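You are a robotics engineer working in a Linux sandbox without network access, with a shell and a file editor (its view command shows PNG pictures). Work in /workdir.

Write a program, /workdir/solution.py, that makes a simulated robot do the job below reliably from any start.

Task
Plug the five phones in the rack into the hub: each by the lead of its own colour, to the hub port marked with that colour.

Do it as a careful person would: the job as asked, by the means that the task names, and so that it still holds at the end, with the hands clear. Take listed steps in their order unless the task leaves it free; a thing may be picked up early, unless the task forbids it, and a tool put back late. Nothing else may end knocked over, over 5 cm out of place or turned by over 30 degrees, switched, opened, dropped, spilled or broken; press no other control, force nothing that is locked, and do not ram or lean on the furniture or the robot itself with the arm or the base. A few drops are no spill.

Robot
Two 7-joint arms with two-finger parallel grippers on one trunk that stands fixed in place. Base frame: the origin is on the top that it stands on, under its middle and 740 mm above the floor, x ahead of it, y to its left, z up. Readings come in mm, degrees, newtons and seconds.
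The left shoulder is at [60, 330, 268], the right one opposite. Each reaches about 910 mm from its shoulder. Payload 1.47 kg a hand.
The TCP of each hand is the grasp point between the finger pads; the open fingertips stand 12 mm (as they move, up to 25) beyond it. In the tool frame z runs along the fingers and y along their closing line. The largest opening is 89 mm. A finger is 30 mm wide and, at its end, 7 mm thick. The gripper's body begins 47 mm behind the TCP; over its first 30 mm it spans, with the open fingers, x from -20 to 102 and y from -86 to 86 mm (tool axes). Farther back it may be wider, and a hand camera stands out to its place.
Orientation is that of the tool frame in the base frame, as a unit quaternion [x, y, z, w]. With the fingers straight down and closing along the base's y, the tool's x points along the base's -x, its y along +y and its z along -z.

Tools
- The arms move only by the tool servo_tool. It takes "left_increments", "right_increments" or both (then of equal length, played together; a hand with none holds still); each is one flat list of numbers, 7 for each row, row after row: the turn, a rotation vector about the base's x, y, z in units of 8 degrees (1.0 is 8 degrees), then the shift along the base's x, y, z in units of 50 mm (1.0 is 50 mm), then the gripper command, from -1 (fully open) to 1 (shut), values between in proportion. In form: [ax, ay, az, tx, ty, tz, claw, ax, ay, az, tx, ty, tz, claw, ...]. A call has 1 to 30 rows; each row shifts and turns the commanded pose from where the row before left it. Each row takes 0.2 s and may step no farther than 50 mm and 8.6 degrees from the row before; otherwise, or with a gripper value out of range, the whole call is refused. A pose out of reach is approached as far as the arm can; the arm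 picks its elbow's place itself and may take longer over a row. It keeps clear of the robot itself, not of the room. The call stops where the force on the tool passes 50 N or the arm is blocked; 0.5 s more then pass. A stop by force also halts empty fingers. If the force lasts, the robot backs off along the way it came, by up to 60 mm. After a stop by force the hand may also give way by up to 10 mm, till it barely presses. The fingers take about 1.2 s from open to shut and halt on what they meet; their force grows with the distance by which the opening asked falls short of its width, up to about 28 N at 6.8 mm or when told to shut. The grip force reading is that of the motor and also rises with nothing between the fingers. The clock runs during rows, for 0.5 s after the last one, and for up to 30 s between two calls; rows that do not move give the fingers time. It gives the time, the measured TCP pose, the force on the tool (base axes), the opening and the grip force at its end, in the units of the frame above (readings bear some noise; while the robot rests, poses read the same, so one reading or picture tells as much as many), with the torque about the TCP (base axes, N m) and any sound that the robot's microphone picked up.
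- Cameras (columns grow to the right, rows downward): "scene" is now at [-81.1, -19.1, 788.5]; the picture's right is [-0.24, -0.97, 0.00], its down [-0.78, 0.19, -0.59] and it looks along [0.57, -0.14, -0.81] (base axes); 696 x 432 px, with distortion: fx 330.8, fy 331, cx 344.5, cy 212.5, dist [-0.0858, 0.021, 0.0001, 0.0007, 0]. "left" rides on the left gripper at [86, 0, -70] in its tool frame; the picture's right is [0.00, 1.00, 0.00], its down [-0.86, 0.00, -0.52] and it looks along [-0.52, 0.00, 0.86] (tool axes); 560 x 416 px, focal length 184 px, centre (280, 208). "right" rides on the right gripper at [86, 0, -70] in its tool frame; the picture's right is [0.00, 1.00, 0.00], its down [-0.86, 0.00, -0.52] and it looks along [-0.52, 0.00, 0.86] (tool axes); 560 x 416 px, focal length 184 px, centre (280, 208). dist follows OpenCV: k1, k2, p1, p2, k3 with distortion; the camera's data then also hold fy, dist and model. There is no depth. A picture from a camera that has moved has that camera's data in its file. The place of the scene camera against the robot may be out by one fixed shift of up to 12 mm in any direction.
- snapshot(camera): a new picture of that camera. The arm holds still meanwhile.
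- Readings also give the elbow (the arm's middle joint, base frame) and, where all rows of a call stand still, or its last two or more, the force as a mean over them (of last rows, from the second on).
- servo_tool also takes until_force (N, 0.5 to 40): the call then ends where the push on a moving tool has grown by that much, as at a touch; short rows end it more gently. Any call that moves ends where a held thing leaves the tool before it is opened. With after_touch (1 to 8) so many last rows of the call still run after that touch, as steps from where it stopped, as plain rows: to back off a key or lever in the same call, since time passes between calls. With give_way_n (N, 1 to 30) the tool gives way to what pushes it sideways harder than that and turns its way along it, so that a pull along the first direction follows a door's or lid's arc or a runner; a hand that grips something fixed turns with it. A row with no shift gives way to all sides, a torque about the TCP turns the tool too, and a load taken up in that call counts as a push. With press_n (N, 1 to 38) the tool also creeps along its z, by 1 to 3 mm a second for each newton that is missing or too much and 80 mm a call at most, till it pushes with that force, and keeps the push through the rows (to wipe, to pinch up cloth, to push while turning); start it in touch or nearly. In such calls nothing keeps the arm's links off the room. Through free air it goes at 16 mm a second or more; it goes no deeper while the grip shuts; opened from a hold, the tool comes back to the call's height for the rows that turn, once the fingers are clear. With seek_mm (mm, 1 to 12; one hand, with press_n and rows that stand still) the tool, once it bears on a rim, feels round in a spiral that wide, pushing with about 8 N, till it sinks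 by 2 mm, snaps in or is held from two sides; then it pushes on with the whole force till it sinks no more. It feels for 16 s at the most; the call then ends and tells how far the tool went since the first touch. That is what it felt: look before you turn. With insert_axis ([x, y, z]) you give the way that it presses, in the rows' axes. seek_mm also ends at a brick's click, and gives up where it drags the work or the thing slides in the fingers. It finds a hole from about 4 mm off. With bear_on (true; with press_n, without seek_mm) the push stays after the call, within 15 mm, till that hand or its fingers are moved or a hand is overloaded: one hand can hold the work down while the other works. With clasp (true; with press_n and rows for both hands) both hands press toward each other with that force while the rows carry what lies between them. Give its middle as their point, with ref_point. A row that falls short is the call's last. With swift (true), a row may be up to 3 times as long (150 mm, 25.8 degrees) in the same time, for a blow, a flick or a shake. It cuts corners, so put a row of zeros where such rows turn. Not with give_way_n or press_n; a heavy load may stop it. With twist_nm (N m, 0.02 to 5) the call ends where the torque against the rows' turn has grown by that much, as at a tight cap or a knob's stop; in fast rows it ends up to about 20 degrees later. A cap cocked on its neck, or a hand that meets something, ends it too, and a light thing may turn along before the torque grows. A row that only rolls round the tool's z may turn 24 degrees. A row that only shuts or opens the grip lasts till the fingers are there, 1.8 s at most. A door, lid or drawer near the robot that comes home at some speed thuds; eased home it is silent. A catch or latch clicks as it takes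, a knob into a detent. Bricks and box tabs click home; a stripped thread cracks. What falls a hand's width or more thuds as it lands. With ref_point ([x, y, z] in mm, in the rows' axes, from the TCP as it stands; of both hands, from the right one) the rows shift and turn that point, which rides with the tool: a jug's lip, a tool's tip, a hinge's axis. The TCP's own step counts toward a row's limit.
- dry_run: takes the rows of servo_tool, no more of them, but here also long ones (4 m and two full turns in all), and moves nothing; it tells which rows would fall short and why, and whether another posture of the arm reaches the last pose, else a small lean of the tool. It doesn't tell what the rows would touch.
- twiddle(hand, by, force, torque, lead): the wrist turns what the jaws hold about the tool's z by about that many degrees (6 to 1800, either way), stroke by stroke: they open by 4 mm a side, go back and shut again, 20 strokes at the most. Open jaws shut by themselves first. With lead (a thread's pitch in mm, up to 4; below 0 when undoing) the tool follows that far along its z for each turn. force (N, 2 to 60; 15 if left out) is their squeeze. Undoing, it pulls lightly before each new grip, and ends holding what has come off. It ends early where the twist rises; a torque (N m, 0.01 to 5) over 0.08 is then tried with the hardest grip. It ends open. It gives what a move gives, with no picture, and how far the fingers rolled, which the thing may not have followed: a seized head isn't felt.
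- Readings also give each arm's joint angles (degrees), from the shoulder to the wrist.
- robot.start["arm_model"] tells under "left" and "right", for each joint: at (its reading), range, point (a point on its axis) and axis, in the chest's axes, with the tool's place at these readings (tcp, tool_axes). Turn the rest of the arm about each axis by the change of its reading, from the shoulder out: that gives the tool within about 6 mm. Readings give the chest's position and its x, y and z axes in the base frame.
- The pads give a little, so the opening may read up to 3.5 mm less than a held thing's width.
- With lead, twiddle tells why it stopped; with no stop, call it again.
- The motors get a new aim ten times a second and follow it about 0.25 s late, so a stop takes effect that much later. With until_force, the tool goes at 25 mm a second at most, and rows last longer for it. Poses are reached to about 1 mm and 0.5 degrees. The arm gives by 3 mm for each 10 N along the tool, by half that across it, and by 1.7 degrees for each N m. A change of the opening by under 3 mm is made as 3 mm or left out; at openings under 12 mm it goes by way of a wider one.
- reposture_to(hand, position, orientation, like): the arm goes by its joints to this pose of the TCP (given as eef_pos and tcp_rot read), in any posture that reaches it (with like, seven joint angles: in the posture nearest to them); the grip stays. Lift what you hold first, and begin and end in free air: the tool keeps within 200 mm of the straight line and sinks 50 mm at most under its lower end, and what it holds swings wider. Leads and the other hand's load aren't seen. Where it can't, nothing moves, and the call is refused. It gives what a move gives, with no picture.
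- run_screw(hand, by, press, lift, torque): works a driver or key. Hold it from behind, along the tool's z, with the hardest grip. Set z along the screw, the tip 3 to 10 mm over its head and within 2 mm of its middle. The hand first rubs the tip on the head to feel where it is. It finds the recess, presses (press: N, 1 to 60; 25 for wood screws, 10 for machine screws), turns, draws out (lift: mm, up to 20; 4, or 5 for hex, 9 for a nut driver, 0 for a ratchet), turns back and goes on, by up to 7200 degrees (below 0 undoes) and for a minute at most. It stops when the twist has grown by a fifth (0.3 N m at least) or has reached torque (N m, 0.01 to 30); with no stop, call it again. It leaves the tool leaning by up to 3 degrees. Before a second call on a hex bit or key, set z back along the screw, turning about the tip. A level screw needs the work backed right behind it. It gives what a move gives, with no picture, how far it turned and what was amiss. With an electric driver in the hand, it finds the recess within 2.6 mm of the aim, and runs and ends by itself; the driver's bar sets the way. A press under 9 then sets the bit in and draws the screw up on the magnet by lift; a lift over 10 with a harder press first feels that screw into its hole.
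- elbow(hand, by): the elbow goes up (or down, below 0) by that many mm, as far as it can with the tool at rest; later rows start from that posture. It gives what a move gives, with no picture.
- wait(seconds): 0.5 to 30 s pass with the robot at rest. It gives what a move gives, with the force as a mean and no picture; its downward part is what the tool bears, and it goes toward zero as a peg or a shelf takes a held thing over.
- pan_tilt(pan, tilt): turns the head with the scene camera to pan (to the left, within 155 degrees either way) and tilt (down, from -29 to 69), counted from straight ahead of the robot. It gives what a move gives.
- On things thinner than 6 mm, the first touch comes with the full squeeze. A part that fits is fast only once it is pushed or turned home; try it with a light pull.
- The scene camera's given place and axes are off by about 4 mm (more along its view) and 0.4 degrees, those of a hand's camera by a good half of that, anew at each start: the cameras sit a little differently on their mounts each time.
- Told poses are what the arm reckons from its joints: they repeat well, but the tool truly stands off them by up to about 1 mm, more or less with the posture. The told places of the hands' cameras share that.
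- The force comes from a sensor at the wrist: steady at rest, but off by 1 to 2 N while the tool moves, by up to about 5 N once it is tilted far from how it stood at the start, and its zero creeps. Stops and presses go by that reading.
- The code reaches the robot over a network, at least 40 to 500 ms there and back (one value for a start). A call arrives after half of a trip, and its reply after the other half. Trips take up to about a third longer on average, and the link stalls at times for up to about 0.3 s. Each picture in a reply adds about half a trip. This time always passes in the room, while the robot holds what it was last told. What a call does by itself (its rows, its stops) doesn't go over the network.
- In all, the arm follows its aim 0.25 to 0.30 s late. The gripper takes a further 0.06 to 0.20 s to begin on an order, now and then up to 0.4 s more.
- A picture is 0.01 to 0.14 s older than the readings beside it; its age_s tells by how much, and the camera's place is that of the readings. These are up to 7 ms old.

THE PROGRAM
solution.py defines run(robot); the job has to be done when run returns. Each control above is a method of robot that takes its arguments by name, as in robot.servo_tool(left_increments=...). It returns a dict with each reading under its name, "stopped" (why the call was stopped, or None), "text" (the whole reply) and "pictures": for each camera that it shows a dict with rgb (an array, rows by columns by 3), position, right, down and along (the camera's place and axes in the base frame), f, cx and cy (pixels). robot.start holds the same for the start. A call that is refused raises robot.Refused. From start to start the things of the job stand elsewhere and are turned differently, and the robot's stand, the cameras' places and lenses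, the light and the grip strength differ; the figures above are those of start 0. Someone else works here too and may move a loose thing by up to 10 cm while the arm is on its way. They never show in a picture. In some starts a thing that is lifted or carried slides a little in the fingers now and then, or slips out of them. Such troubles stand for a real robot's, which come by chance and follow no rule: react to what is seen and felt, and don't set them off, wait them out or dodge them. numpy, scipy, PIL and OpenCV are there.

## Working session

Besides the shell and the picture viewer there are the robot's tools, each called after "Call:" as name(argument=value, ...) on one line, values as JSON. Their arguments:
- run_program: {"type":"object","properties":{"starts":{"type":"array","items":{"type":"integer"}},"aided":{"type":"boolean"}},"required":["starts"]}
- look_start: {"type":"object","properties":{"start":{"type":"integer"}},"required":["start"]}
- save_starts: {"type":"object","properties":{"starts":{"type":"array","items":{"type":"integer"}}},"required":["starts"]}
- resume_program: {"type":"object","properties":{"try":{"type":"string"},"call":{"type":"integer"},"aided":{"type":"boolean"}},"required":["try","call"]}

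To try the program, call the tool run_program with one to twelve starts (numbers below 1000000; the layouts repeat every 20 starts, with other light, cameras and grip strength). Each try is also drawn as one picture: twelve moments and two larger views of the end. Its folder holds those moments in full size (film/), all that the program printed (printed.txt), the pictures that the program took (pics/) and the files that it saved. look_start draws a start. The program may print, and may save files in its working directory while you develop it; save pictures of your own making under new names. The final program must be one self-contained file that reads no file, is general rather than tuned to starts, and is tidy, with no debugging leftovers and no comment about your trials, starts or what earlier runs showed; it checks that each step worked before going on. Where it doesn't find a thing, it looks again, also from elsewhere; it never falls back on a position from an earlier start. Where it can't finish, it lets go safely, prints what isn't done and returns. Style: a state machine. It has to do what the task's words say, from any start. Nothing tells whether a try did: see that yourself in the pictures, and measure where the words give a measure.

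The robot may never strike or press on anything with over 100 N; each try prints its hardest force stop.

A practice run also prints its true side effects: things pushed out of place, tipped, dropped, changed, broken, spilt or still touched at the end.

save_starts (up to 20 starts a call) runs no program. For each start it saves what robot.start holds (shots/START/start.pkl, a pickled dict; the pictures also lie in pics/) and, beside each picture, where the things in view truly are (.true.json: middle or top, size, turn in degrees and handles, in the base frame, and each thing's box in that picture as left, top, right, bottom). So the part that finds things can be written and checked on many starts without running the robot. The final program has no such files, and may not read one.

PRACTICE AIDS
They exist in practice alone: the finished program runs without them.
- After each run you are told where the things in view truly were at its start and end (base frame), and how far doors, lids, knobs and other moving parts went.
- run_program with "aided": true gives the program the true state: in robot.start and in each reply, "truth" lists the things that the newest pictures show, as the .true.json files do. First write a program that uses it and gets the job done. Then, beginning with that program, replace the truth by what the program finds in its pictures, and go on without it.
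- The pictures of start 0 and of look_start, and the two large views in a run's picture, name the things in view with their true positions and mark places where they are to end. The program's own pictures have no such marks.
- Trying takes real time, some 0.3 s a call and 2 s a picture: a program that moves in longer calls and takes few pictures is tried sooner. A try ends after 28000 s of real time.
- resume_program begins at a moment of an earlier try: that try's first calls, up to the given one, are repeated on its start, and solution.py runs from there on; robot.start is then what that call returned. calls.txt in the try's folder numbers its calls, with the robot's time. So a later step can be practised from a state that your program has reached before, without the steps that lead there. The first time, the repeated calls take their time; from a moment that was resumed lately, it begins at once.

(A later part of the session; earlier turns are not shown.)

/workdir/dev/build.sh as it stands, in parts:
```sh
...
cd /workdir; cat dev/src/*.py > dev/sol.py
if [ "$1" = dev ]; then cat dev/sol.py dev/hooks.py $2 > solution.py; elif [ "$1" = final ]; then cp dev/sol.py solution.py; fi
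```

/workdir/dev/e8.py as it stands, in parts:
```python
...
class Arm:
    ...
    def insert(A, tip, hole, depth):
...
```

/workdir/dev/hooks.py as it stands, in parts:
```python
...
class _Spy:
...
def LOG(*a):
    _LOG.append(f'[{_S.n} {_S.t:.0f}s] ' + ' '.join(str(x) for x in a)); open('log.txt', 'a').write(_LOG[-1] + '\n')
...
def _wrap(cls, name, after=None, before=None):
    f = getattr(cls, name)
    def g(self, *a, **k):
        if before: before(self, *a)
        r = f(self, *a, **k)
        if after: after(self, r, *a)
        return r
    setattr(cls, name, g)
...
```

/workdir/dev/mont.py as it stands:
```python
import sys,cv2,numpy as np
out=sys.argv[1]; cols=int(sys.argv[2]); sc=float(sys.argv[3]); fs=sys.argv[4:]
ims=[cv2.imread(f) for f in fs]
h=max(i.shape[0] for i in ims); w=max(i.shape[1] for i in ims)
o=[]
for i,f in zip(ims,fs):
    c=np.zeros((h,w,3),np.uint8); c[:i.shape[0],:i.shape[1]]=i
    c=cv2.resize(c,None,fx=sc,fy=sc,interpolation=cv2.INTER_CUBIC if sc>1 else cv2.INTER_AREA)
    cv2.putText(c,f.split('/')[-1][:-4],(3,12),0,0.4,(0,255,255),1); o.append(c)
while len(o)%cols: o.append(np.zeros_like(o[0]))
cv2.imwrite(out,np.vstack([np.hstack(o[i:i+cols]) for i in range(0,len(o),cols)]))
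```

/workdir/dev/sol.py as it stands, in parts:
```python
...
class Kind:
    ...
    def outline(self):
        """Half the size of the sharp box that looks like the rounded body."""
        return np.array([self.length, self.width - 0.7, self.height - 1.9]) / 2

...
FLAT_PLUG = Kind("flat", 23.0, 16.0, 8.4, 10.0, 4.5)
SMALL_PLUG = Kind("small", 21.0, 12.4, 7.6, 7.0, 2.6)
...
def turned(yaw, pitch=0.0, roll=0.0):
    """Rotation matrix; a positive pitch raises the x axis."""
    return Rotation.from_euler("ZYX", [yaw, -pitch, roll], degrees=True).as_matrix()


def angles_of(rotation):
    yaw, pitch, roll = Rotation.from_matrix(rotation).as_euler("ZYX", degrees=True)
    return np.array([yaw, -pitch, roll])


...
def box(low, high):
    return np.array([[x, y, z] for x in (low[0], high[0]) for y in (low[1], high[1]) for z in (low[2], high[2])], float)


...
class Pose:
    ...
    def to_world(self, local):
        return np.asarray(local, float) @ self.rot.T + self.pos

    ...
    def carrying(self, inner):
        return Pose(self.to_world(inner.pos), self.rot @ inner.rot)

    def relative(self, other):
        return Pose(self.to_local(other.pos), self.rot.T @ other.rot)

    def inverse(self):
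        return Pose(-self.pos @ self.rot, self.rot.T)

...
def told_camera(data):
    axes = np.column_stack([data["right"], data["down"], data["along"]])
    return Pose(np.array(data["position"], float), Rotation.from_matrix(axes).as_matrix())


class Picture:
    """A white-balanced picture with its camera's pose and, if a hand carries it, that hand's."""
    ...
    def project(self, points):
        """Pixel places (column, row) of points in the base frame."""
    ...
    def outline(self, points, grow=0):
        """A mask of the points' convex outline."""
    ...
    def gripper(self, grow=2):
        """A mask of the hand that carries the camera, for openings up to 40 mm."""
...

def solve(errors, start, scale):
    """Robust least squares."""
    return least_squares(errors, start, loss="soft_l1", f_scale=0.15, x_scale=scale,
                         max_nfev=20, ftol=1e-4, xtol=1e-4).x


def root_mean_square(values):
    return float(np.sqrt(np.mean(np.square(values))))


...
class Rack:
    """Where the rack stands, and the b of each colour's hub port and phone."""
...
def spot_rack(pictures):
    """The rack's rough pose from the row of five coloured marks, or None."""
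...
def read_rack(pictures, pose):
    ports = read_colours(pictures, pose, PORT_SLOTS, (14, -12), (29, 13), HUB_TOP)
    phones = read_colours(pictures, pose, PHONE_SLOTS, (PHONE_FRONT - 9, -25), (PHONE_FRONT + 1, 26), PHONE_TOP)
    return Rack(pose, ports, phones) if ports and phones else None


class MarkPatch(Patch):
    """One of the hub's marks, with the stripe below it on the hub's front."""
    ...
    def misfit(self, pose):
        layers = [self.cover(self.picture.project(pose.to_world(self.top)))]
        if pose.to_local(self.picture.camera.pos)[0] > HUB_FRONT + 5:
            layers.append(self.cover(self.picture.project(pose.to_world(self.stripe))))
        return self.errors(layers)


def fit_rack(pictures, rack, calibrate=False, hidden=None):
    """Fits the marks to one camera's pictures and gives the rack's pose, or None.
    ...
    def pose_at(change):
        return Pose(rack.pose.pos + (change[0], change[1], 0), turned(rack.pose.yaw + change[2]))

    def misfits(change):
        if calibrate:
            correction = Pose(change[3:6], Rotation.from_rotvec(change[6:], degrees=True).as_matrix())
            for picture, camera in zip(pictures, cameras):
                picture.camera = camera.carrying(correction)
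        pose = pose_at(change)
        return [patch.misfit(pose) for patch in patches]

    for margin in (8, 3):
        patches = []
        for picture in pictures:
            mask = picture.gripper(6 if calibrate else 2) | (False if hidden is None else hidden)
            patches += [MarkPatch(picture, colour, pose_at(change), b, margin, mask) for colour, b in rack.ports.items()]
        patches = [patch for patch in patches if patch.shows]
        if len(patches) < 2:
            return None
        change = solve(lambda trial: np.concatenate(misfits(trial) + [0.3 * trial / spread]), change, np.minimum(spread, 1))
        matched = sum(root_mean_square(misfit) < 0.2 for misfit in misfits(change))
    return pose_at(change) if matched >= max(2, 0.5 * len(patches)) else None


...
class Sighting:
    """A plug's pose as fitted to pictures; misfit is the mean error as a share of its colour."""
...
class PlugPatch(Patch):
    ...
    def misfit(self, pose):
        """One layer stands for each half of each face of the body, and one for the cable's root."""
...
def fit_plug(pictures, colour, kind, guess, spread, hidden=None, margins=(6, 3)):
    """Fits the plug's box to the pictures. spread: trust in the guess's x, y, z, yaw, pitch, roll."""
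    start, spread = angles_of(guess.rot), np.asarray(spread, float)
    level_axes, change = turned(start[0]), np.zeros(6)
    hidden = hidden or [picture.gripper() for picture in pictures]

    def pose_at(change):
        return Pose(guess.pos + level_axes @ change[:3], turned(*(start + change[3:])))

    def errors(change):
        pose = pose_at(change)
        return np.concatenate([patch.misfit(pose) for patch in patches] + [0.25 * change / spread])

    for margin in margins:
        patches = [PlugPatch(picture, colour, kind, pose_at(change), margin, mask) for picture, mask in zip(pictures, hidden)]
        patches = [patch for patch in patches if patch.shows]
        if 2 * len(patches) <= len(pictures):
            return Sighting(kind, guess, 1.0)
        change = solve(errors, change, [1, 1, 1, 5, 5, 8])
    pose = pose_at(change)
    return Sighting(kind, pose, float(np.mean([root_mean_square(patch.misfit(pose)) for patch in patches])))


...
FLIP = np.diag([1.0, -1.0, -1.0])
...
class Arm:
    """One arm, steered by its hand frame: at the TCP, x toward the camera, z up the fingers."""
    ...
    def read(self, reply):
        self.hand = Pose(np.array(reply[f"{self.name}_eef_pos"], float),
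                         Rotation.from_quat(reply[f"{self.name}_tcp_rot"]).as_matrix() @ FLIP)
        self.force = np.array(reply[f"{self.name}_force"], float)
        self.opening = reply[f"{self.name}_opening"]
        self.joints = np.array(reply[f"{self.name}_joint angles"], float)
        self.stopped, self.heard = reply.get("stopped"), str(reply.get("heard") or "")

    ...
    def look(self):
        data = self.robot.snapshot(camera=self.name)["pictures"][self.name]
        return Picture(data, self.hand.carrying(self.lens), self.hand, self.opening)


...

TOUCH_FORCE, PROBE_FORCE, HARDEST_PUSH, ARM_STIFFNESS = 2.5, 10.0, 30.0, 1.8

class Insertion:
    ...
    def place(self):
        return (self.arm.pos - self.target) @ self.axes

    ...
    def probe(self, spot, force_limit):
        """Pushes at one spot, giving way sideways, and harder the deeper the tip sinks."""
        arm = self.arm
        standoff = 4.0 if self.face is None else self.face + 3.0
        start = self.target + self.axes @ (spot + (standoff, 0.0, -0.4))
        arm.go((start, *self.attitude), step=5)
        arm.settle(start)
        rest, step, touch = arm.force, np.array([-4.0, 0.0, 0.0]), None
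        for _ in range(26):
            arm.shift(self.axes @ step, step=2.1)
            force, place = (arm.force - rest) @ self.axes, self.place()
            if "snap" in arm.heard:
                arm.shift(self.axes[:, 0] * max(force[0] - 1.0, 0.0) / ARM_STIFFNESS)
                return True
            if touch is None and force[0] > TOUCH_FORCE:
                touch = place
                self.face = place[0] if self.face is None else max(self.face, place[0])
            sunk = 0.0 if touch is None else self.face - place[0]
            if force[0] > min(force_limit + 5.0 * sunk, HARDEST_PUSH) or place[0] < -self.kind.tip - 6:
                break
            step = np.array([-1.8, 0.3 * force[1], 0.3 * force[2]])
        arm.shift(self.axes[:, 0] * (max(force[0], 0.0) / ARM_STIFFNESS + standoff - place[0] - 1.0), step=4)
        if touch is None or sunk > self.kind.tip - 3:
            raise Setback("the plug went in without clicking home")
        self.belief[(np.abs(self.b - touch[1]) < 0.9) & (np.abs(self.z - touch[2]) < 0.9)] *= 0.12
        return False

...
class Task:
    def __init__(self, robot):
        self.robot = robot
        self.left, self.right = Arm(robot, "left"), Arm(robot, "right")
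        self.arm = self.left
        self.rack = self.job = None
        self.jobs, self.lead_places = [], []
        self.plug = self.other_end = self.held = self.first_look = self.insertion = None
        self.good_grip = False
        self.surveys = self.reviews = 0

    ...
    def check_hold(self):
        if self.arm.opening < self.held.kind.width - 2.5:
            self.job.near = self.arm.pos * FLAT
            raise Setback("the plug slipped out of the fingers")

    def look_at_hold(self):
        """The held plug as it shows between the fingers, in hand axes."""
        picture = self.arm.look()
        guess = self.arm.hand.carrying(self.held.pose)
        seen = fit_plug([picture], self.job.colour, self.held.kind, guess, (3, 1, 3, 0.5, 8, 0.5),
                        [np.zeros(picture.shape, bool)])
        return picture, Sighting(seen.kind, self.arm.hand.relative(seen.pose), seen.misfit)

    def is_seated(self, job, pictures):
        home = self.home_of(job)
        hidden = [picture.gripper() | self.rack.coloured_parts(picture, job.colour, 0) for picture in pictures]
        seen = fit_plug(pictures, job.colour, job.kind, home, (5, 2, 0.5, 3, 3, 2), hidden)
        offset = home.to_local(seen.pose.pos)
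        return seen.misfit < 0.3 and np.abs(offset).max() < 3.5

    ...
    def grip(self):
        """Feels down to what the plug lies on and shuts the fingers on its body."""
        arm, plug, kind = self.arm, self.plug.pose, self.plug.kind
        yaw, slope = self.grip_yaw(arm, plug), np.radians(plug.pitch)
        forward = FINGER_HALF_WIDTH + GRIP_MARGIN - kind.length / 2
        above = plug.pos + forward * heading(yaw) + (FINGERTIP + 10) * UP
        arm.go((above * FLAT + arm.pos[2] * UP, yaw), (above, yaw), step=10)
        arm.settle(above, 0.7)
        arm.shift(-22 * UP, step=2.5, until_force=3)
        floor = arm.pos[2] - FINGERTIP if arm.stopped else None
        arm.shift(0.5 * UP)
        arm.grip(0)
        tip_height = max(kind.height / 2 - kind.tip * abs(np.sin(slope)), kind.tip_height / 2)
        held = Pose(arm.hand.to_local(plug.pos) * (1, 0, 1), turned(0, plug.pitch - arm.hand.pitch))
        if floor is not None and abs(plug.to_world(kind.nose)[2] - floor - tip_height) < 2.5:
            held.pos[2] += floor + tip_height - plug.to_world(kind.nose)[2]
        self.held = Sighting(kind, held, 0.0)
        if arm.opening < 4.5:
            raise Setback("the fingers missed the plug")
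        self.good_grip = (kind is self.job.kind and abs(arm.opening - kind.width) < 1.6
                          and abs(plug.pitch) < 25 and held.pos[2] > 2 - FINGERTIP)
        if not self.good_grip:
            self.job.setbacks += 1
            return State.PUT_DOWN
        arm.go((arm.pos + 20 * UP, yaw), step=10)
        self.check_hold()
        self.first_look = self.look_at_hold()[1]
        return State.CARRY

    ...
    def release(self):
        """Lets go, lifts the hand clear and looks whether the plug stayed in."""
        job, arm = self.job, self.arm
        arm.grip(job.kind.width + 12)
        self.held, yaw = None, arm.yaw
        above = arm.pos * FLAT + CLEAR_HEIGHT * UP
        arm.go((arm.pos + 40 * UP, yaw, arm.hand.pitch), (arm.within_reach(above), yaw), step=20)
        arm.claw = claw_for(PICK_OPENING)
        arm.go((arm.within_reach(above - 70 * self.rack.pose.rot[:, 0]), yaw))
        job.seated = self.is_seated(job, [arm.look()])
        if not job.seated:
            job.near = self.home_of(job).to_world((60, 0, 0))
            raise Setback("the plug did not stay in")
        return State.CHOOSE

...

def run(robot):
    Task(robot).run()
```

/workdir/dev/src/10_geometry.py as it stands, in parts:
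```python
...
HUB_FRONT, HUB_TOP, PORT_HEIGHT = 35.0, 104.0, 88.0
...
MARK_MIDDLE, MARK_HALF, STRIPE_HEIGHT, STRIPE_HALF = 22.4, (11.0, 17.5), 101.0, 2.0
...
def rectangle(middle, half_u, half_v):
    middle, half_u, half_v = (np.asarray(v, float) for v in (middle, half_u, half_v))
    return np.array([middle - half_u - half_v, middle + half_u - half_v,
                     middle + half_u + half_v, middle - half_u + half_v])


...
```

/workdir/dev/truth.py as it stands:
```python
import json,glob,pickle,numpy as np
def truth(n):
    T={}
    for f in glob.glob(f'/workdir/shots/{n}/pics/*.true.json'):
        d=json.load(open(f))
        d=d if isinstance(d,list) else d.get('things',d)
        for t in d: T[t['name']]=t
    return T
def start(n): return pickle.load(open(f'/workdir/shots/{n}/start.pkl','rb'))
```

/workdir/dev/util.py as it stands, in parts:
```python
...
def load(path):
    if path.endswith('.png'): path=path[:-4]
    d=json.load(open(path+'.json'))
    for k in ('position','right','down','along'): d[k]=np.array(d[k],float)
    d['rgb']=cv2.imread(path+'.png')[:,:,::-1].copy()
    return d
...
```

View /workdir/runs/012_start3/film.png

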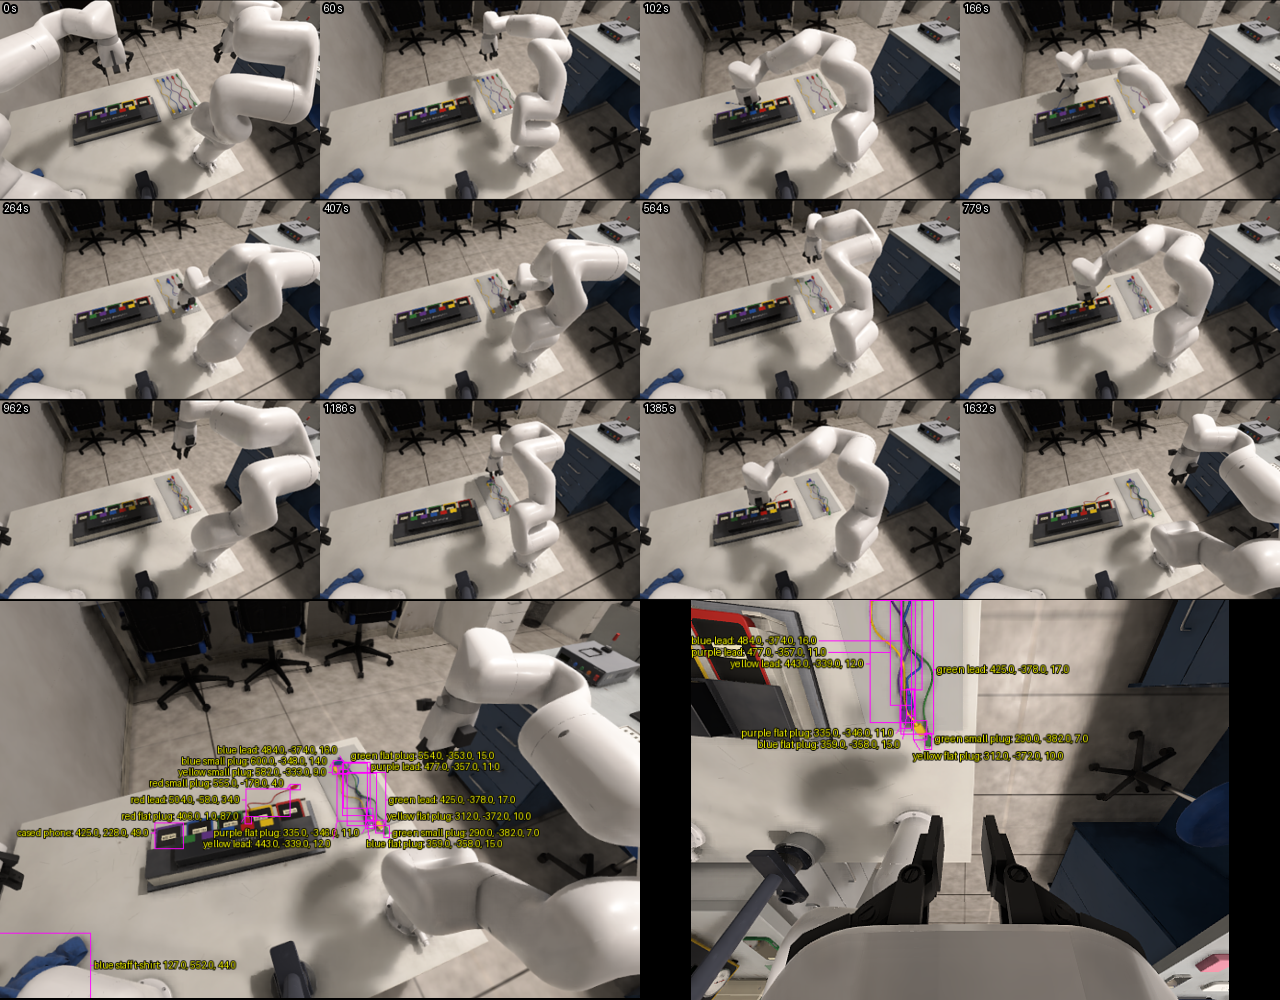

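```bash
cd /workdir && P=runs/012_start3/pics; python dev/mont.py /tmp/m.png 2 1.3 $P/043_right.png $P/283_right.png $P/443_right.png $P/445_right.png; ls $P | grep -c true; ls $P | grep 443
```

```text
0
443_right.json
443_right.png
```

View /tmp/m.png

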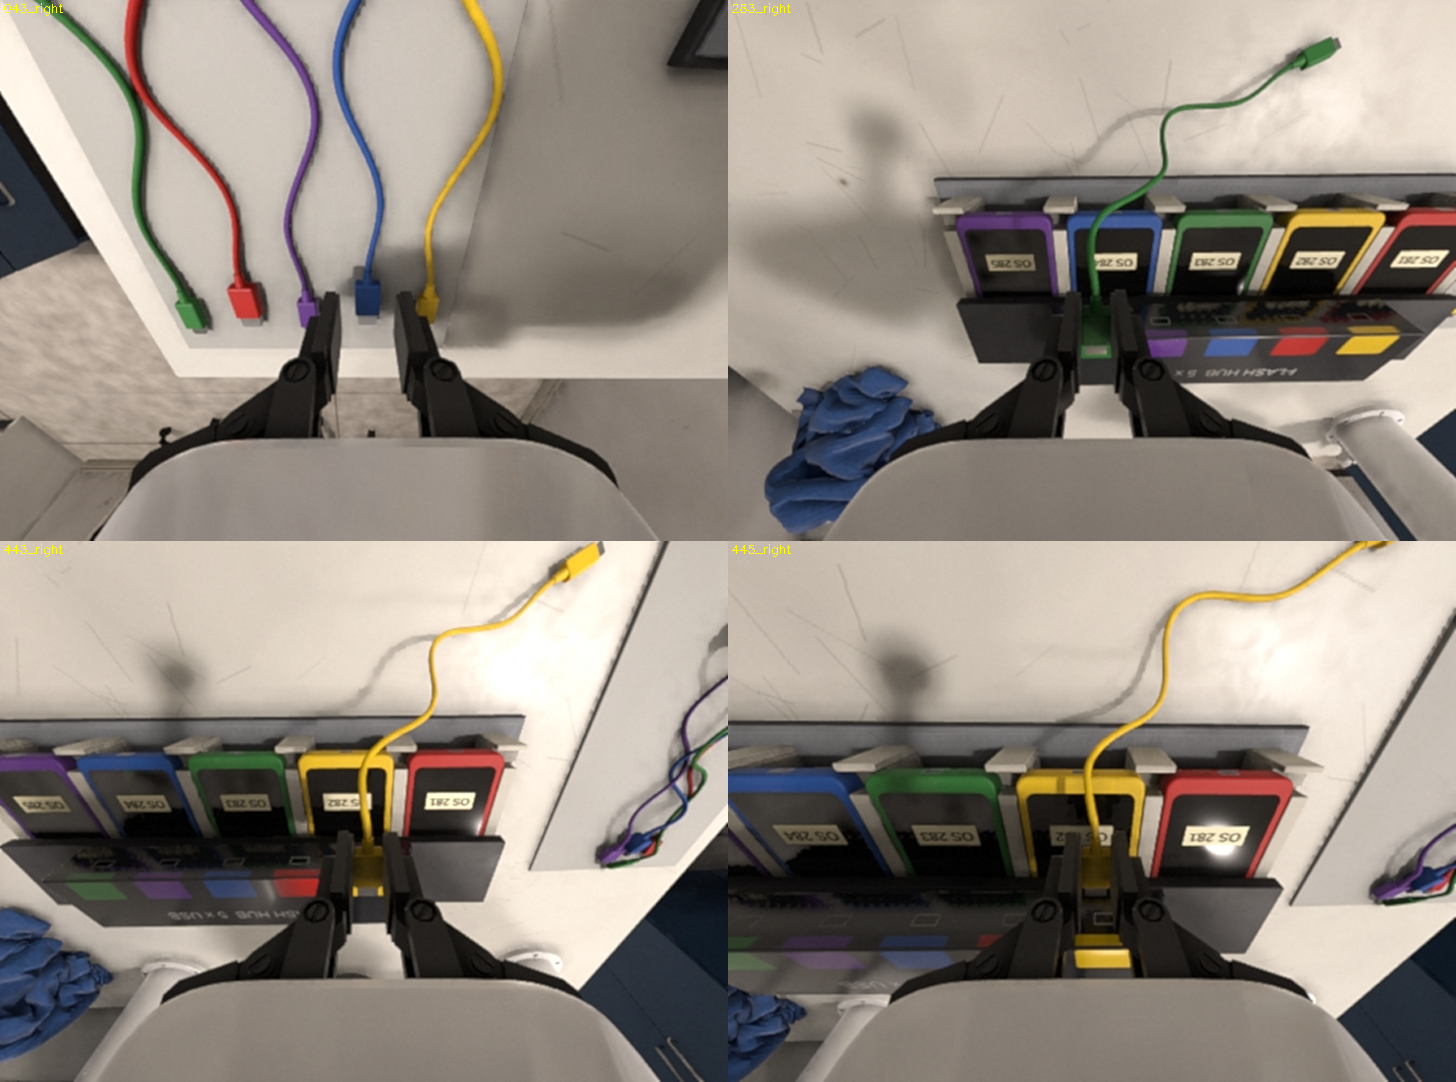

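```bash
cd /workdir && cat > dev/t10.py <<'EOF'
import sys; sys.path.insert(0,'dev')
from sol import *
from util import load
import glob, json
np.set_printoptions(precision=2, suppress=True, linewidth=200)
P='runs/012_start3/pics/'
d0=load(P+'000_right'); print({k:v for k,v in d0.items() if k!='rgb'})
import truth
st=truth.start(3)
hand0=Pose(np.array(st['right_eef_pos'],float), Rotation.from_quat(st['right_tcp_rot']).as_matrix()@FLIP)
told=hand0.relative(told_camera(st['pictures']['right'])); print('told lens',told.pos)
def pic(n,lens=None,op=28):
    d=load(P+f'{n:03d}_right'); hand=told_camera(d).carrying(told.inverse())
    return Picture(d,hand.carrying(lens or told),hand,op)
ps=[pic(n) for n in (17,19,23,27)]
rough=spot_rack(ps[:1]); rack=read_rack(ps,rough); pose=fit_rack(ps,rack,calibrate=True)
lens=ps[0].hand.relative(ps[0].camera); print(pose.pos,pose.yaw,lens.pos, Rotation.from_matrix(told.rot.T@lens.rot).as_rotvec(degrees=True))
rack.pose=pose
ims=[]
for n in (58,283,317,443,668,812):
    p=pic(n,lens,16)
    held=Pose(np.array([-7.5,0,-21]),np.eye(3))
    plug=p.outline(p.hand.carrying(held).to_world(box((-25,-9,-6),(40,9,6))),2)
    r=fit_rack([p],rack,hidden=plug); print(n, r and (r.pos,r.yaw))
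    mask=p.gripper(2)|plug
    im=p.data['rgb'][:,:,::-1].copy(); im[mask]=im[mask]//2+(0,0,60)
    im=cv2.resize(im,None,fx=3,fy=3,interpolation=cv2.INTER_CUBIC)
    for c,b in rack.ports.items():
        pa=MarkPatch(p,c,pose,b,3,mask)
        print('   ',c,len(pa.values),round(pa.level,2), pa.shows and round(root_mean_square(pa.misfit(pose)),2))
        cv2.polylines(im,[np.int32((p.project(pose.to_world(pa.top))+0.5)*3)],True,(255,255,255),1)
    ims.append(im[600:1000,400:1500])
cv2.imwrite('/tmp/m.png',np.vstack(ims[:4]))
EOF
python dev/t10.py
```

```text
{'position': array([ 279.6, -525.7,  417.6]), 'right': array([0., 1., 0.]), 'down': array([ 0.86, -0.  ,  0.52]), 'along': array([ 0.52,  0.  , -0.86]), 'f': 183.7, 'cx': 280.0, 'cy': 208.0, 'age_s': 0.047}
told lens [85.6 -0.8 70.4]
[385.8   58.63   0.  ] -2.167491843361455 [85.71  1.44 73.4 ] [0.   0.1  0.29]
58 (array([386.48,  58.52,   0.  ]), -2.231731591688045)
    red 301 1.0 0.09
    yellow 963 1.0 0.08
    green 970 1.0 0.1
    blue 0 0.0 False
    purple 350 1.0 0.12
283 None
    red 996 1.0 0.39
    yellow 970 1.0 0.42
    green 0 0.0 False
    blue 948 1.0 0.35
    purple 301 1.0 0.36
317 None
    red 942 1.0 0.4
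    yellow 993 1.0 0.44
    green 38 0.0 False
    blue 922 1.0 0.39
    purple 108 1.0 0.41
443 (array([386.13,  65.57,   0.  ]), -1.542916611285232)
    red 371 1.0 0.3
    yellow 0 0.0 False
    green 996 1.0 0.42
    blue 970 1.0 0.36
    purple 977 1.0 0.4
668 (array([376.34,  66.17,   0.  ]), -3.447460247718169)
    red 64 0.0 False
    yellow 57 1.0 0.72
    green 1016 1.0 0.49
    blue 913 1.0 0.44
    purple 1013 1.0 0.48
812 (array([363.54,  62.7 ,   0.  ]), -5.979393541942869)
    red 0 0.0 False
    yellow 707 0.28 False
    green 1017 1.0 0.46
    blue 426 0.13 False
    purple 1016 1.0 0.46
```

View /tmp/m.png

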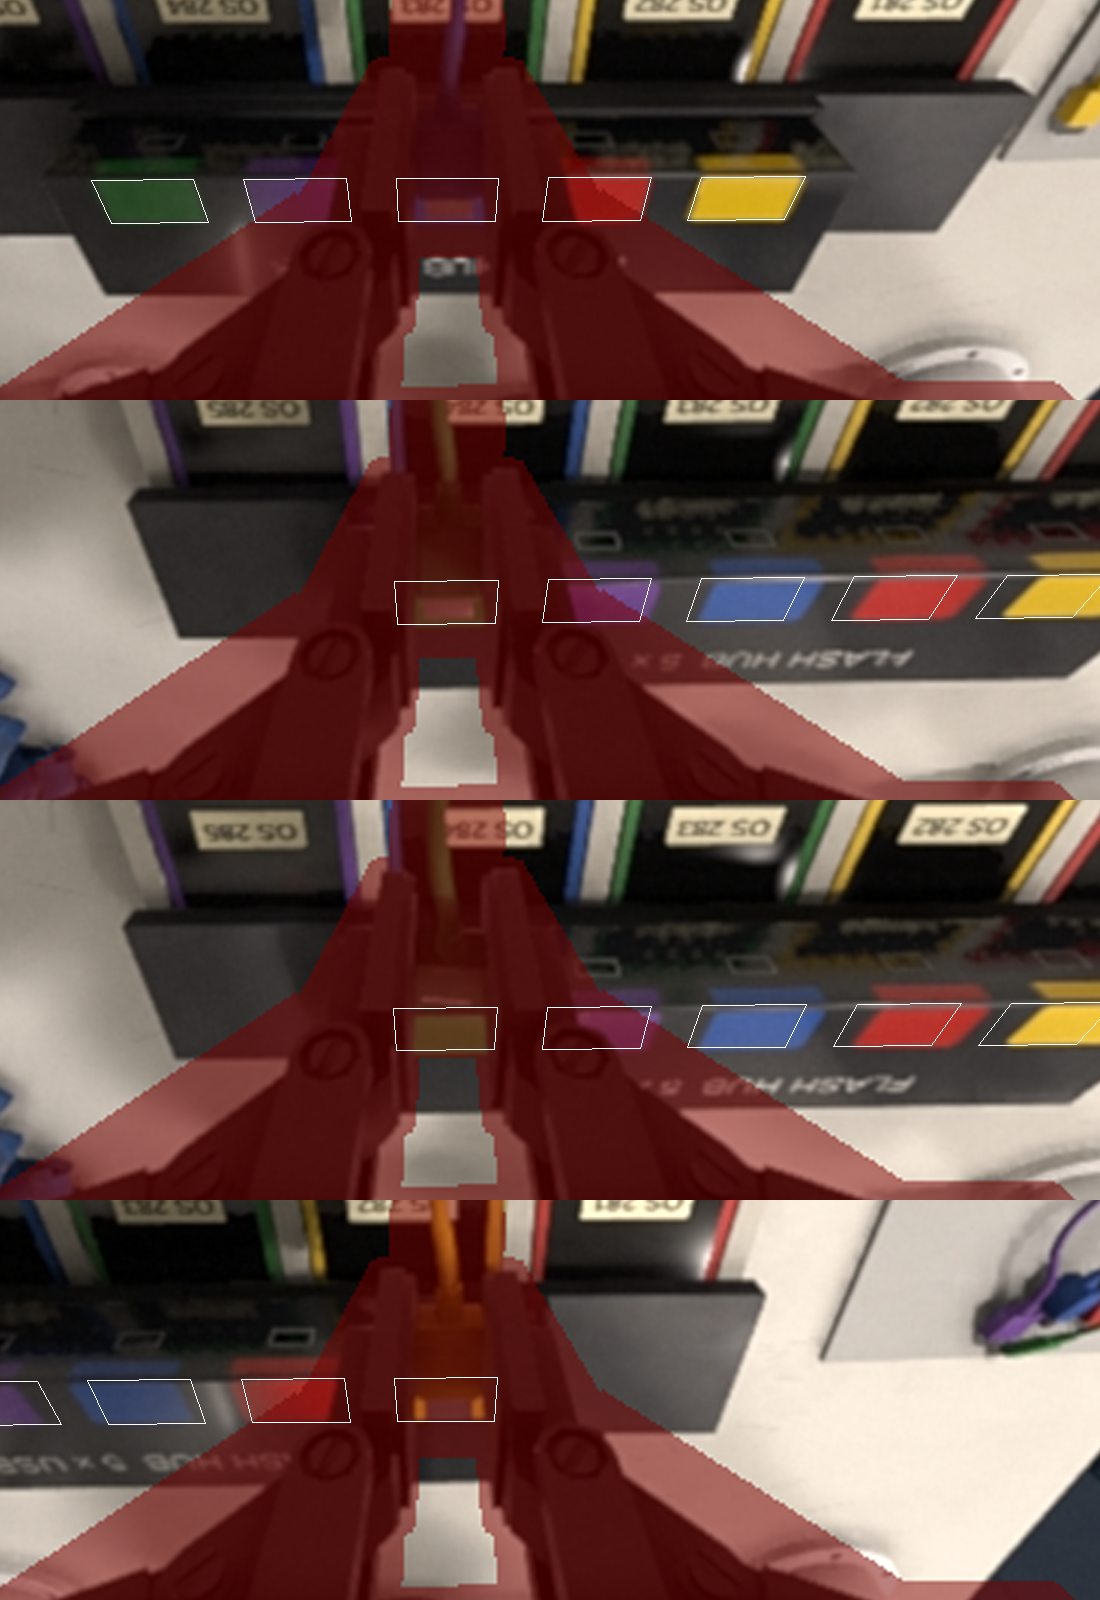

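```bash
cd /workdir && cat >> dev/t10.py <<'EOF'
ims=[]
for n in (58,283,443,812):
    p=pic(n,lens,16); print(n,{k:v for k,v in p.data.items() if k!='rgb'})
    im=cv2.resize(p.data['rgb'][:,:,::-1].copy(),None,fx=2,fy=2,interpolation=cv2.INTER_CUBIC)
    def dr(P): cv2.polylines(im,[np.int32((p.project(pose.to_world(P))+0.5)*2)],True,(255,255,0),1)
    for c,b in rack.phones.items(): dr(rectangle((86,b,56),(30,0,0),(0,38,0)))
    for c,b in rack.ports.items(): dr(rectangle((MARK_MIDDLE, b, HUB_TOP), (MARK_HALF[0], 0, 0), (0, MARK_HALF[1], 0)))
    dr(rectangle((0,0,104),(35,0,0),(0,140,0)))
    ims.append(im[220:640])
cv2.imwrite('/tmp/m.png',np.vstack(ims))
EOF
python dev/t10.py | tail -4
```

```text
58 {'position': array([561.6,  51.4, 233.6]), 'right': array([-0.04, -1.  , -0.  ]), 'down': array([-0.85,  0.03,  0.52]), 'along': array([-0.52,  0.02, -0.85]), 'f': 183.7, 'cx': 280.0, 'cy': 208.0, 'age_s': 0.053}
283 {'position': array([565.5, 155.5, 233. ]), 'right': array([-0.04, -1.  ,  0.  ]), 'down': array([-0.85,  0.04,  0.52]), 'along': array([-0.52,  0.02, -0.85]), 'f': 183.7, 'cx': 280.0, 'cy': 208.0, 'age_s': 0.031}
443 {'position': array([556.2, -52.8, 233.8]), 'right': array([-0.04, -1.  , -0.  ]), 'down': array([-0.86,  0.04,  0.52]), 'along': array([-0.52,  0.02, -0.86]), 'f': 183.7, 'cx': 280.0, 'cy': 208.0, 'age_s': 0.023}
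812 {'position': array([548.4,   2.9, 234. ]), 'right': array([-0.06, -1.  , -0.  ]), 'down': array([-0.85,  0.05,  0.52]), 'along': array([-0.52,  0.03, -0.85]), 'f': 183.7, 'cx': 280.0, 'cy': 208.0, 'age_s': 0.049}
```

View /tmp/m.png

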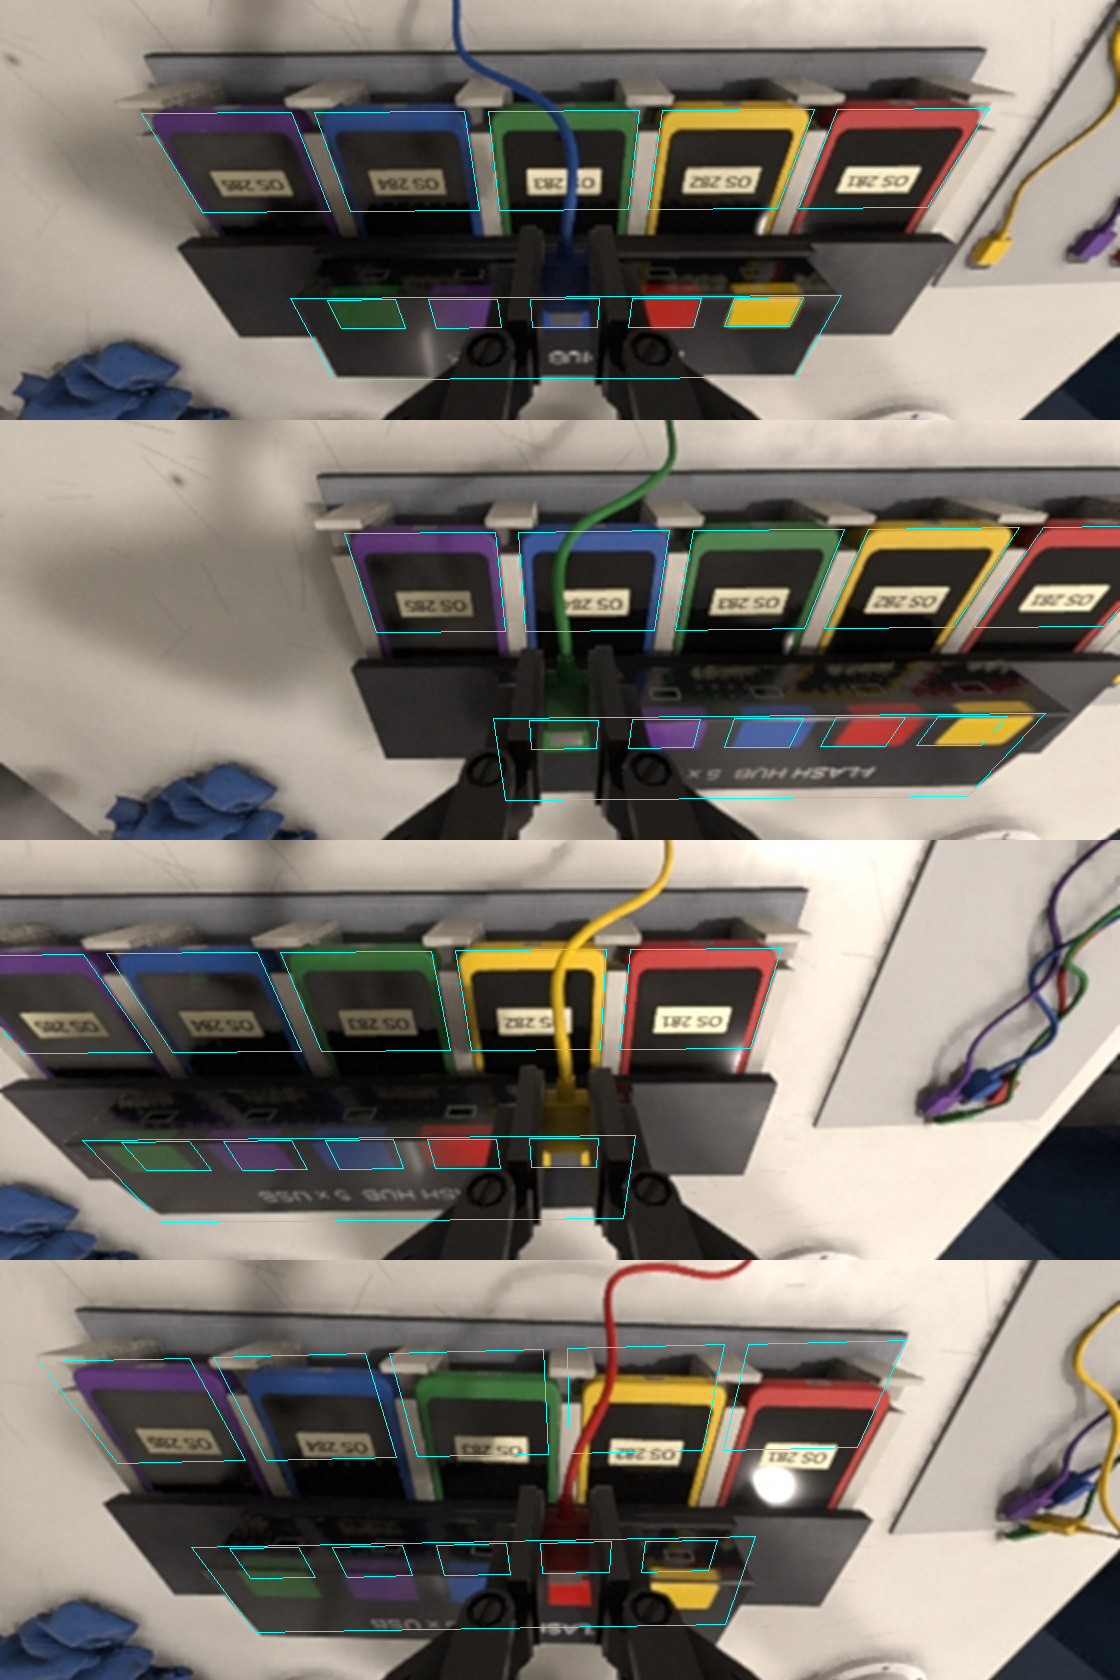

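```bash
cd /workdir
python - <<'EOF'
import re
def sub(f,a,b):
    s=open(f).read(); assert s.count(a)==1,(f,a,s.count(a)); open(f,'w').write(s.replace(a,b))
sub('dev/src/20_picture.py','''def solve(errors, start, scale):
    """Robust least squares."""
    return least_squares(errors, start, loss="soft_l1", f_scale=0.15, x_scale=scale,
                         max_nfev=20, ftol=1e-4, xtol=1e-4).x
''','''def solve(misfits, start, spread):
    """The change that explains the patches best. spread: each part's likely size, 0 to keep it fixed."""
    spread = np.asarray(spread, float)
    free, change = spread > 0, np.array(start, float)

    def errors(trial):
        change[free] = trial
        pixels = np.concatenate(misfits(change))
        softened = pixels * np.sqrt(2 / (1 + np.hypot(1, pixels / 0.15)))
        return np.concatenate([softened, 0.25 * trial / spread[free]])

    change[free] = least_squares(errors, change[free], x_scale=np.sqrt(spread[free]), max_nfev=20, ftol=1e-4, xtol=1e-4).x
    return change
''')
sub('dev/src/30_rack.py','''        change = solve(lambda trial: np.concatenate(misfits(trial) + [0.3 * trial / spread]), change, np.minimum(spread, 1))
''','''        change = solve(misfits, change, spread)
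''')
sub('dev/src/40_plug.py','''    start, spread = angles_of(guess.rot), np.asarray(spread, float)
''','''    start = angles_of(guess.rot)
''')
sub('dev/src/40_plug.py','''    def errors(change):
        pose = pose_at(change)
        return np.concatenate([patch.misfit(pose) for patch in patches] + [0.25 * change / spread])
''','''    def misfits(change):
        pose = pose_at(change)
        return [patch.misfit(pose) for patch in patches]
''')
sub('dev/src/40_plug.py','''        change = solve(errors, change, [1, 1, 1, 5, 5, 8])
    pose = pose_at(change)
    return Sighting(kind, pose, float(np.mean([root_mean_square(patch.misfit(pose)) for patch in patches])))
''','''        change = solve(misfits, change, spread)
    return Sighting(kind, pose_at(change), float(np.mean([root_mean_square(misfit) for misfit in misfits(change)])))
''')
T='dev/src/70_task.py'
sub(T,'''(3, 1, 3, 0.5, 8, 0.5),''','''(0, 1, 5, 0, 8, 0),''')
sub(T,'''(5, 2, 0.5, 3, 3, 2), hidden)''','''(5, 2, 0, 0, 0, 0), hidden)''')
sub(T,'''        if self.arm.opening < self.held.kind.width - 2.5:''','''        if self.arm.opening < self.held_width - 2.5:''')
sub(T,'''        self.held = Sighting(kind, held, 0.0)
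        if arm.opening''','''        self.held, self.held_width = Sighting(kind, held, 0.0), arm.opening
        if arm.opening''')
sub(T,'''        self.good_grip = False
        self.surveys''','''        self.good_grip, self.held_width = False, 0.0
        self.surveys''')
sub(T,'''        self.held, yaw = None, arm.yaw
''','''        self.held, self.good_grip, yaw = None, False, arm.yaw
''')
I='dev/src/60_insert.py'
sub(I,'''                self.face = place[0] if self.face is None else max(self.face, place[0])
            sunk = 0.0 if touch is None else self.face - place[0]
''','''                face = place[0] if self.face is None else max(self.face, place[0])
            sunk = 0.0 if touch is None else face - place[0] - 0.05 * force[0]
''')
sub(I,'''        self.belief[(np''','''        self.face = touch[0]
        self.belief[(np''')
sub(I,'PROBE_FORCE, HARDEST_PUSH, ARM_STIFFNESS = 2.5, 10.0, 30.0','PROBE_FORCE, HARDEST_PUSH, ARM_STIFFNESS = 2.5, 11.0, 30.0')
H='dev/hooks.py'
sub(H,'''def run(robot):
    global _S
    _S = _Spy(robot); task = Task(_S)
    try: task.run()
    except Exception: print(_tb.format_exc())
''','''import sys as _sys
_look = Arm.look
def _look2(s):
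    p = _look(s); P = lambda q: (q.pos, q.rot)
    names = []; f = _sys._getframe(1)
    while f and len(names) < 4: names.append(f.f_code.co_name); f = f.f_back
    j = _TASK.job; h = _TASK.held
    _REC.append(dict(n=_S.n, arm=s.name, hand=P(p.hand), camera=P(p.camera), opening=p.opening, truth=dict(_S.fresh), where=[x for x in names if x != 'g'],
                     job=j and (j.colour, j.kind.name), held=h and (h.kind.name, P(h.pose)), rack=_TASK.rack and (P(_TASK.rack.pose), _TASK.rack.ports, _TASK.rack.phones)))
    return p
Arm.look = _look2
class _Abort(Exception): pass
_SET = [0]; _MAXSET = 3
def _count(s):
    _SET[0] += 1
    if _SET[0] > _MAXSET: s.arm.look(); raise _Abort()
_wrap(Task, 'recover', before=_count)
_wrap(Task, 'put_down', before=_count)
_print = print
def print(*a):
    _print(*a); LOG('  PRINT', *a)
def run(robot):
    global _S, _TASK
    _S = _Spy(robot); task = _TASK = Task(_S); t0 = _time.time(); c0 = _time.process_time()
    try: task.run()
    except _Abort: print('aborted')
    except Exception: print(_tb.format_exc())
    _pk.dump(_REC, open('looks.pkl', 'wb'))
    print('real', int(_time.time() - t0), 'cpu', int(_time.process_time() - c0), 'sim', int(_S.t))
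''')
EOF
bash dev/build.sh dev && python dev/t10.py | head -12
cat > dev/looks.py <<'EOF'
"""looks(run_dir) -> list of records with .pic() giving the calibrated Picture"""
import sys,glob,pickle,os; sys.path.insert(0,'/workdir/dev')
from sol import *
from util import load
np.set_printoptions(precision=1, suppress=True, linewidth=220)
class Rec(dict):
    __getattr__=dict.__getitem__
    def pic(s): return Picture(load(s['file']),Pose(*s['camera']),Pose(*s['hand']),s['opening'])
    def rk(s): return Rack(Pose(*s['rack'][0]),s['rack'][1],s['rack'][2])
    def true(s,colour,kind):
        t=s['truth'].get(f'{colour} {kind.name} plug')
        if not t: return None
        R=turned(t['yaw']-90,90-t['tilt']); return Pose(np.array(t['centre'])+R[:,0]*kind.tip/2,R)
def looks(d):
    R=[Rec(r) for r in pickle.load(open(d+'/looks.pkl','rb'))]
    fs=sorted((f for f in glob.glob(d+'/pics/*.png') if int(os.path.basename(f).split('_')[0])>0),key=lambda f:int(os.path.basename(f).split('_')[0]))
    for r,f in zip(R,fs): r['file']=f; assert r['arm'] in f
    return [r for r in R if 'file' in r]
KINDS={'flat':FLAT_PLUG,'small':SMALL_PLUG}
def ps(p): return 'None' if p is None else f'{p.pos} {angles_of(p.rot).round().astype(int)}'
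EOF
```

```text
{'position': array([ 279.6, -525.7,  417.6]), 'right': array([0., 1., 0.]), 'down': array([ 0.86, -0.  ,  0.52]), 'along': array([ 0.52,  0.  , -0.86]), 'f': 183.7, 'cx': 280.0, 'cy': 208.0, 'age_s': 0.047}
told lens [85.6 -0.8 70.4]
[385.8   58.63   0.  ] -2.1648585722754023 [85.71  1.44 73.4 ] [0.   0.1  0.29]
58 (array([386.48,  58.51,   0.  ]), -2.229483111859618)
    red 301 1.0 0.09
    yellow 963 1.0 0.08
    green 970 1.0 0.1
    blue 0 0.0 False
    purple 350 1.0 0.12
283 None
    red 996 1.0 0.39
    yellow 970 1.0 0.42
```

Call:
run_program(starts=[3,5], aided=true)

```text
start 3: the program ran to its end; ended at 561 s after 366 calls; force stops 0; side effects: fr hub was pushed out of place; fr lead yellow c is still touched; picture: runs/013_start3/film.png
truly, at the start (base frame, mm): green lead middle [502.0, -433.0, 7.0]; green flat plug middle [359.0, -434.0, 9.0], turned 90.0 degrees; green small plug middle [643.0, -432.0, 9.0], turned -90.0 degrees; red lead middle [490.0, -395.0, 7.0]; red flat plug middle [633.0, -394.0, 9.0], turned -90.0 degrees; red small plug middle [349.0, -396.0, 9.0], turned 90.0 degrees; purple lead middle [501.0, -357.0, 7.0]; purple flat plug middle [357.0, -358.0, 9.0], turned 90.0 degrees; purple small plug middle [642.0, -356.0, 9.0], turned -90.0 degrees; blue lead middle [488.0, -319.0, 7.0]; blue flat plug middle [631.0, -318.0, 9.0], turned -90.0 degrees; blue small plug middle [346.0, -320.0, 9.0], turned 90.0 degrees; yellow lead middle [498.0, -281.0, 7.0]; yellow flat plug middle [354.0, -282.0, 9.0], turned 90.0 degrees; yellow small plug middle [639.0, -280.0, 9.0], turned -90.0 degrees; flashing hub middle [386.0, 57.0, 86.0], turned 88.0 degrees
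truly, at the end (base frame, mm): green lead middle [568.0, 110.0, 29.0]; red lead middle [490.0, -395.0, 7.0]; red flat plug middle [633.0, -394.0, 9.0], turned -90.0 degrees; red small plug middle [349.0, -396.0, 9.0], turned 90.0 degrees; purple lead middle [558.0, 145.0, 35.0]; purple flat plug middle [483.0, 100.0, 73.0], turned 85.0 degrees; purple small plug middle [516.0, 229.0, 49.0], turned 89.0 degrees; blue lead middle [561.0, 82.0, 31.0]; blue flat plug middle [479.0, 48.0, 74.0], turned 85.0 degrees; blue small plug middle [513.0, 142.0, 49.0], turned 91.0 degrees; yellow lead middle [555.0, -140.0, 29.0]; yellow small plug middle [528.0, -254.0, 6.0], turned -98.0 degrees; lead mat middle [495.0, -357.0, 3.0], turned 90.0 degrees; cased phone middle [419.0, -120.0, 49.0], turned 88.0 degrees; cased phone middle [423.0, -32.0, 49.0], turned 88.0 degrees; blue staff t-shirt middle [127.0, 552.0, 44.0], its own corners (two of the hem, then the upper outer ends) [[135.0, 458.0, 3.0], [108.0, 562.0, 2.0], [256.0, 471.0, 12.0], [68.0, 483.0, 1.0]], the middle of its top edge [159.0, 662.0, 4.0], 12% lying open
Setback in RELEASE: the plug did not stay in
Setback in PUT_DOWN: the right arm was held up
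aborted
real 992 cpu 23 sim 560
calls 366 probes 8

start 5: the program ran to its end; ended at 347 s after 237 calls; force stops 0; side effects: fr lead green a is still touched; picture: runs/013_start5/film.png
truly, at the start (base frame, mm): green lead middle [501.0, -424.0, 7.0]; green flat plug middle [357.0, -421.0, 9.0], turned 89.0 degrees; green small plug middle [642.0, -428.0, 9.0], turned -91.0 degrees; red lead middle [490.0, -386.0, 7.0]; red flat plug middle [633.0, -389.0, 9.0], turned -91.0 degrees; red small plug middle [349.0, -382.0, 9.0], turned 89.0 degrees; purple lead middle [502.0, -348.0, 7.0]; purple flat plug middle [358.0, -345.0, 9.0], turned 89.0 degrees; purple small plug middle [643.0, -352.0, 9.0], turned -91.0 degrees; blue lead middle [490.0, -310.0, 7.0]; blue flat plug middle [633.0, -313.0, 9.0], turned -91.0 degrees; blue small plug middle [348.0, -306.0, 9.0], turned 89.0 degrees; yellow lead middle [501.0, -272.0, 7.0]; yellow flat plug middle [357.0, -269.0, 9.0], turned 89.0 degrees; yellow small plug middle [642.0, -276.0, 9.0], turned -91.0 degrees; flashing hub middle [401.0, 83.0, 86.0], turned 80.0 degrees
truly, at the end (base frame, mm): green lead middle [582.0, -3.0, 275.0]; green flat plug middle [551.0, 38.0, 352.0], turned 32.0 degrees; green small plug middle [583.0, 0.0, 132.0], turned -145.0 degrees; red lead middle [490.0, -386.0, 7.0]; red flat plug middle [633.0, -389.0, 9.0], turned -91.0 degrees; red small plug middle [349.0, -382.0, 9.0], turned 88.0 degrees; purple lead middle [557.0, 150.0, 56.0]; purple flat plug middle [452.0, 126.0, 88.0], turned 80.0 degrees; purple small plug middle [553.0, 234.0, 49.0], turned 80.0 degrees; blue lead middle [549.0, 81.0, 45.0]; blue flat plug middle [443.0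, 75.0, 88.0], turned 79.0 degrees; blue small plug middle [538.0, 147.0, 49.0], turned 80.0 degrees; yellow lead middle [501.0, -272.0, 7.0]; yellow flat plug middle [357.0, -269.0, 9.0], turned 89.0 degrees; yellow small plug middle [642.0, -276.0, 9.0], turned -91.0 degrees; blue staff t-shirt middle [127.0, 552.0, 44.0], its own corners (two of the hem, then the upper outer ends) [[135.0, 458.0, 3.0], [108.0, 562.0, 2.0], [256.0, 471.0, 12.0], [68.0, 483.0, 1.0]], the middle of its top edge [159.0, 662.0, 4.0], 12% lying open
Setback in CARRY: the right arm was held up
Setback in CARRY: the right arm was held up
aborted
real 578 cpu 16 sim 346
calls 237 probes 4
```

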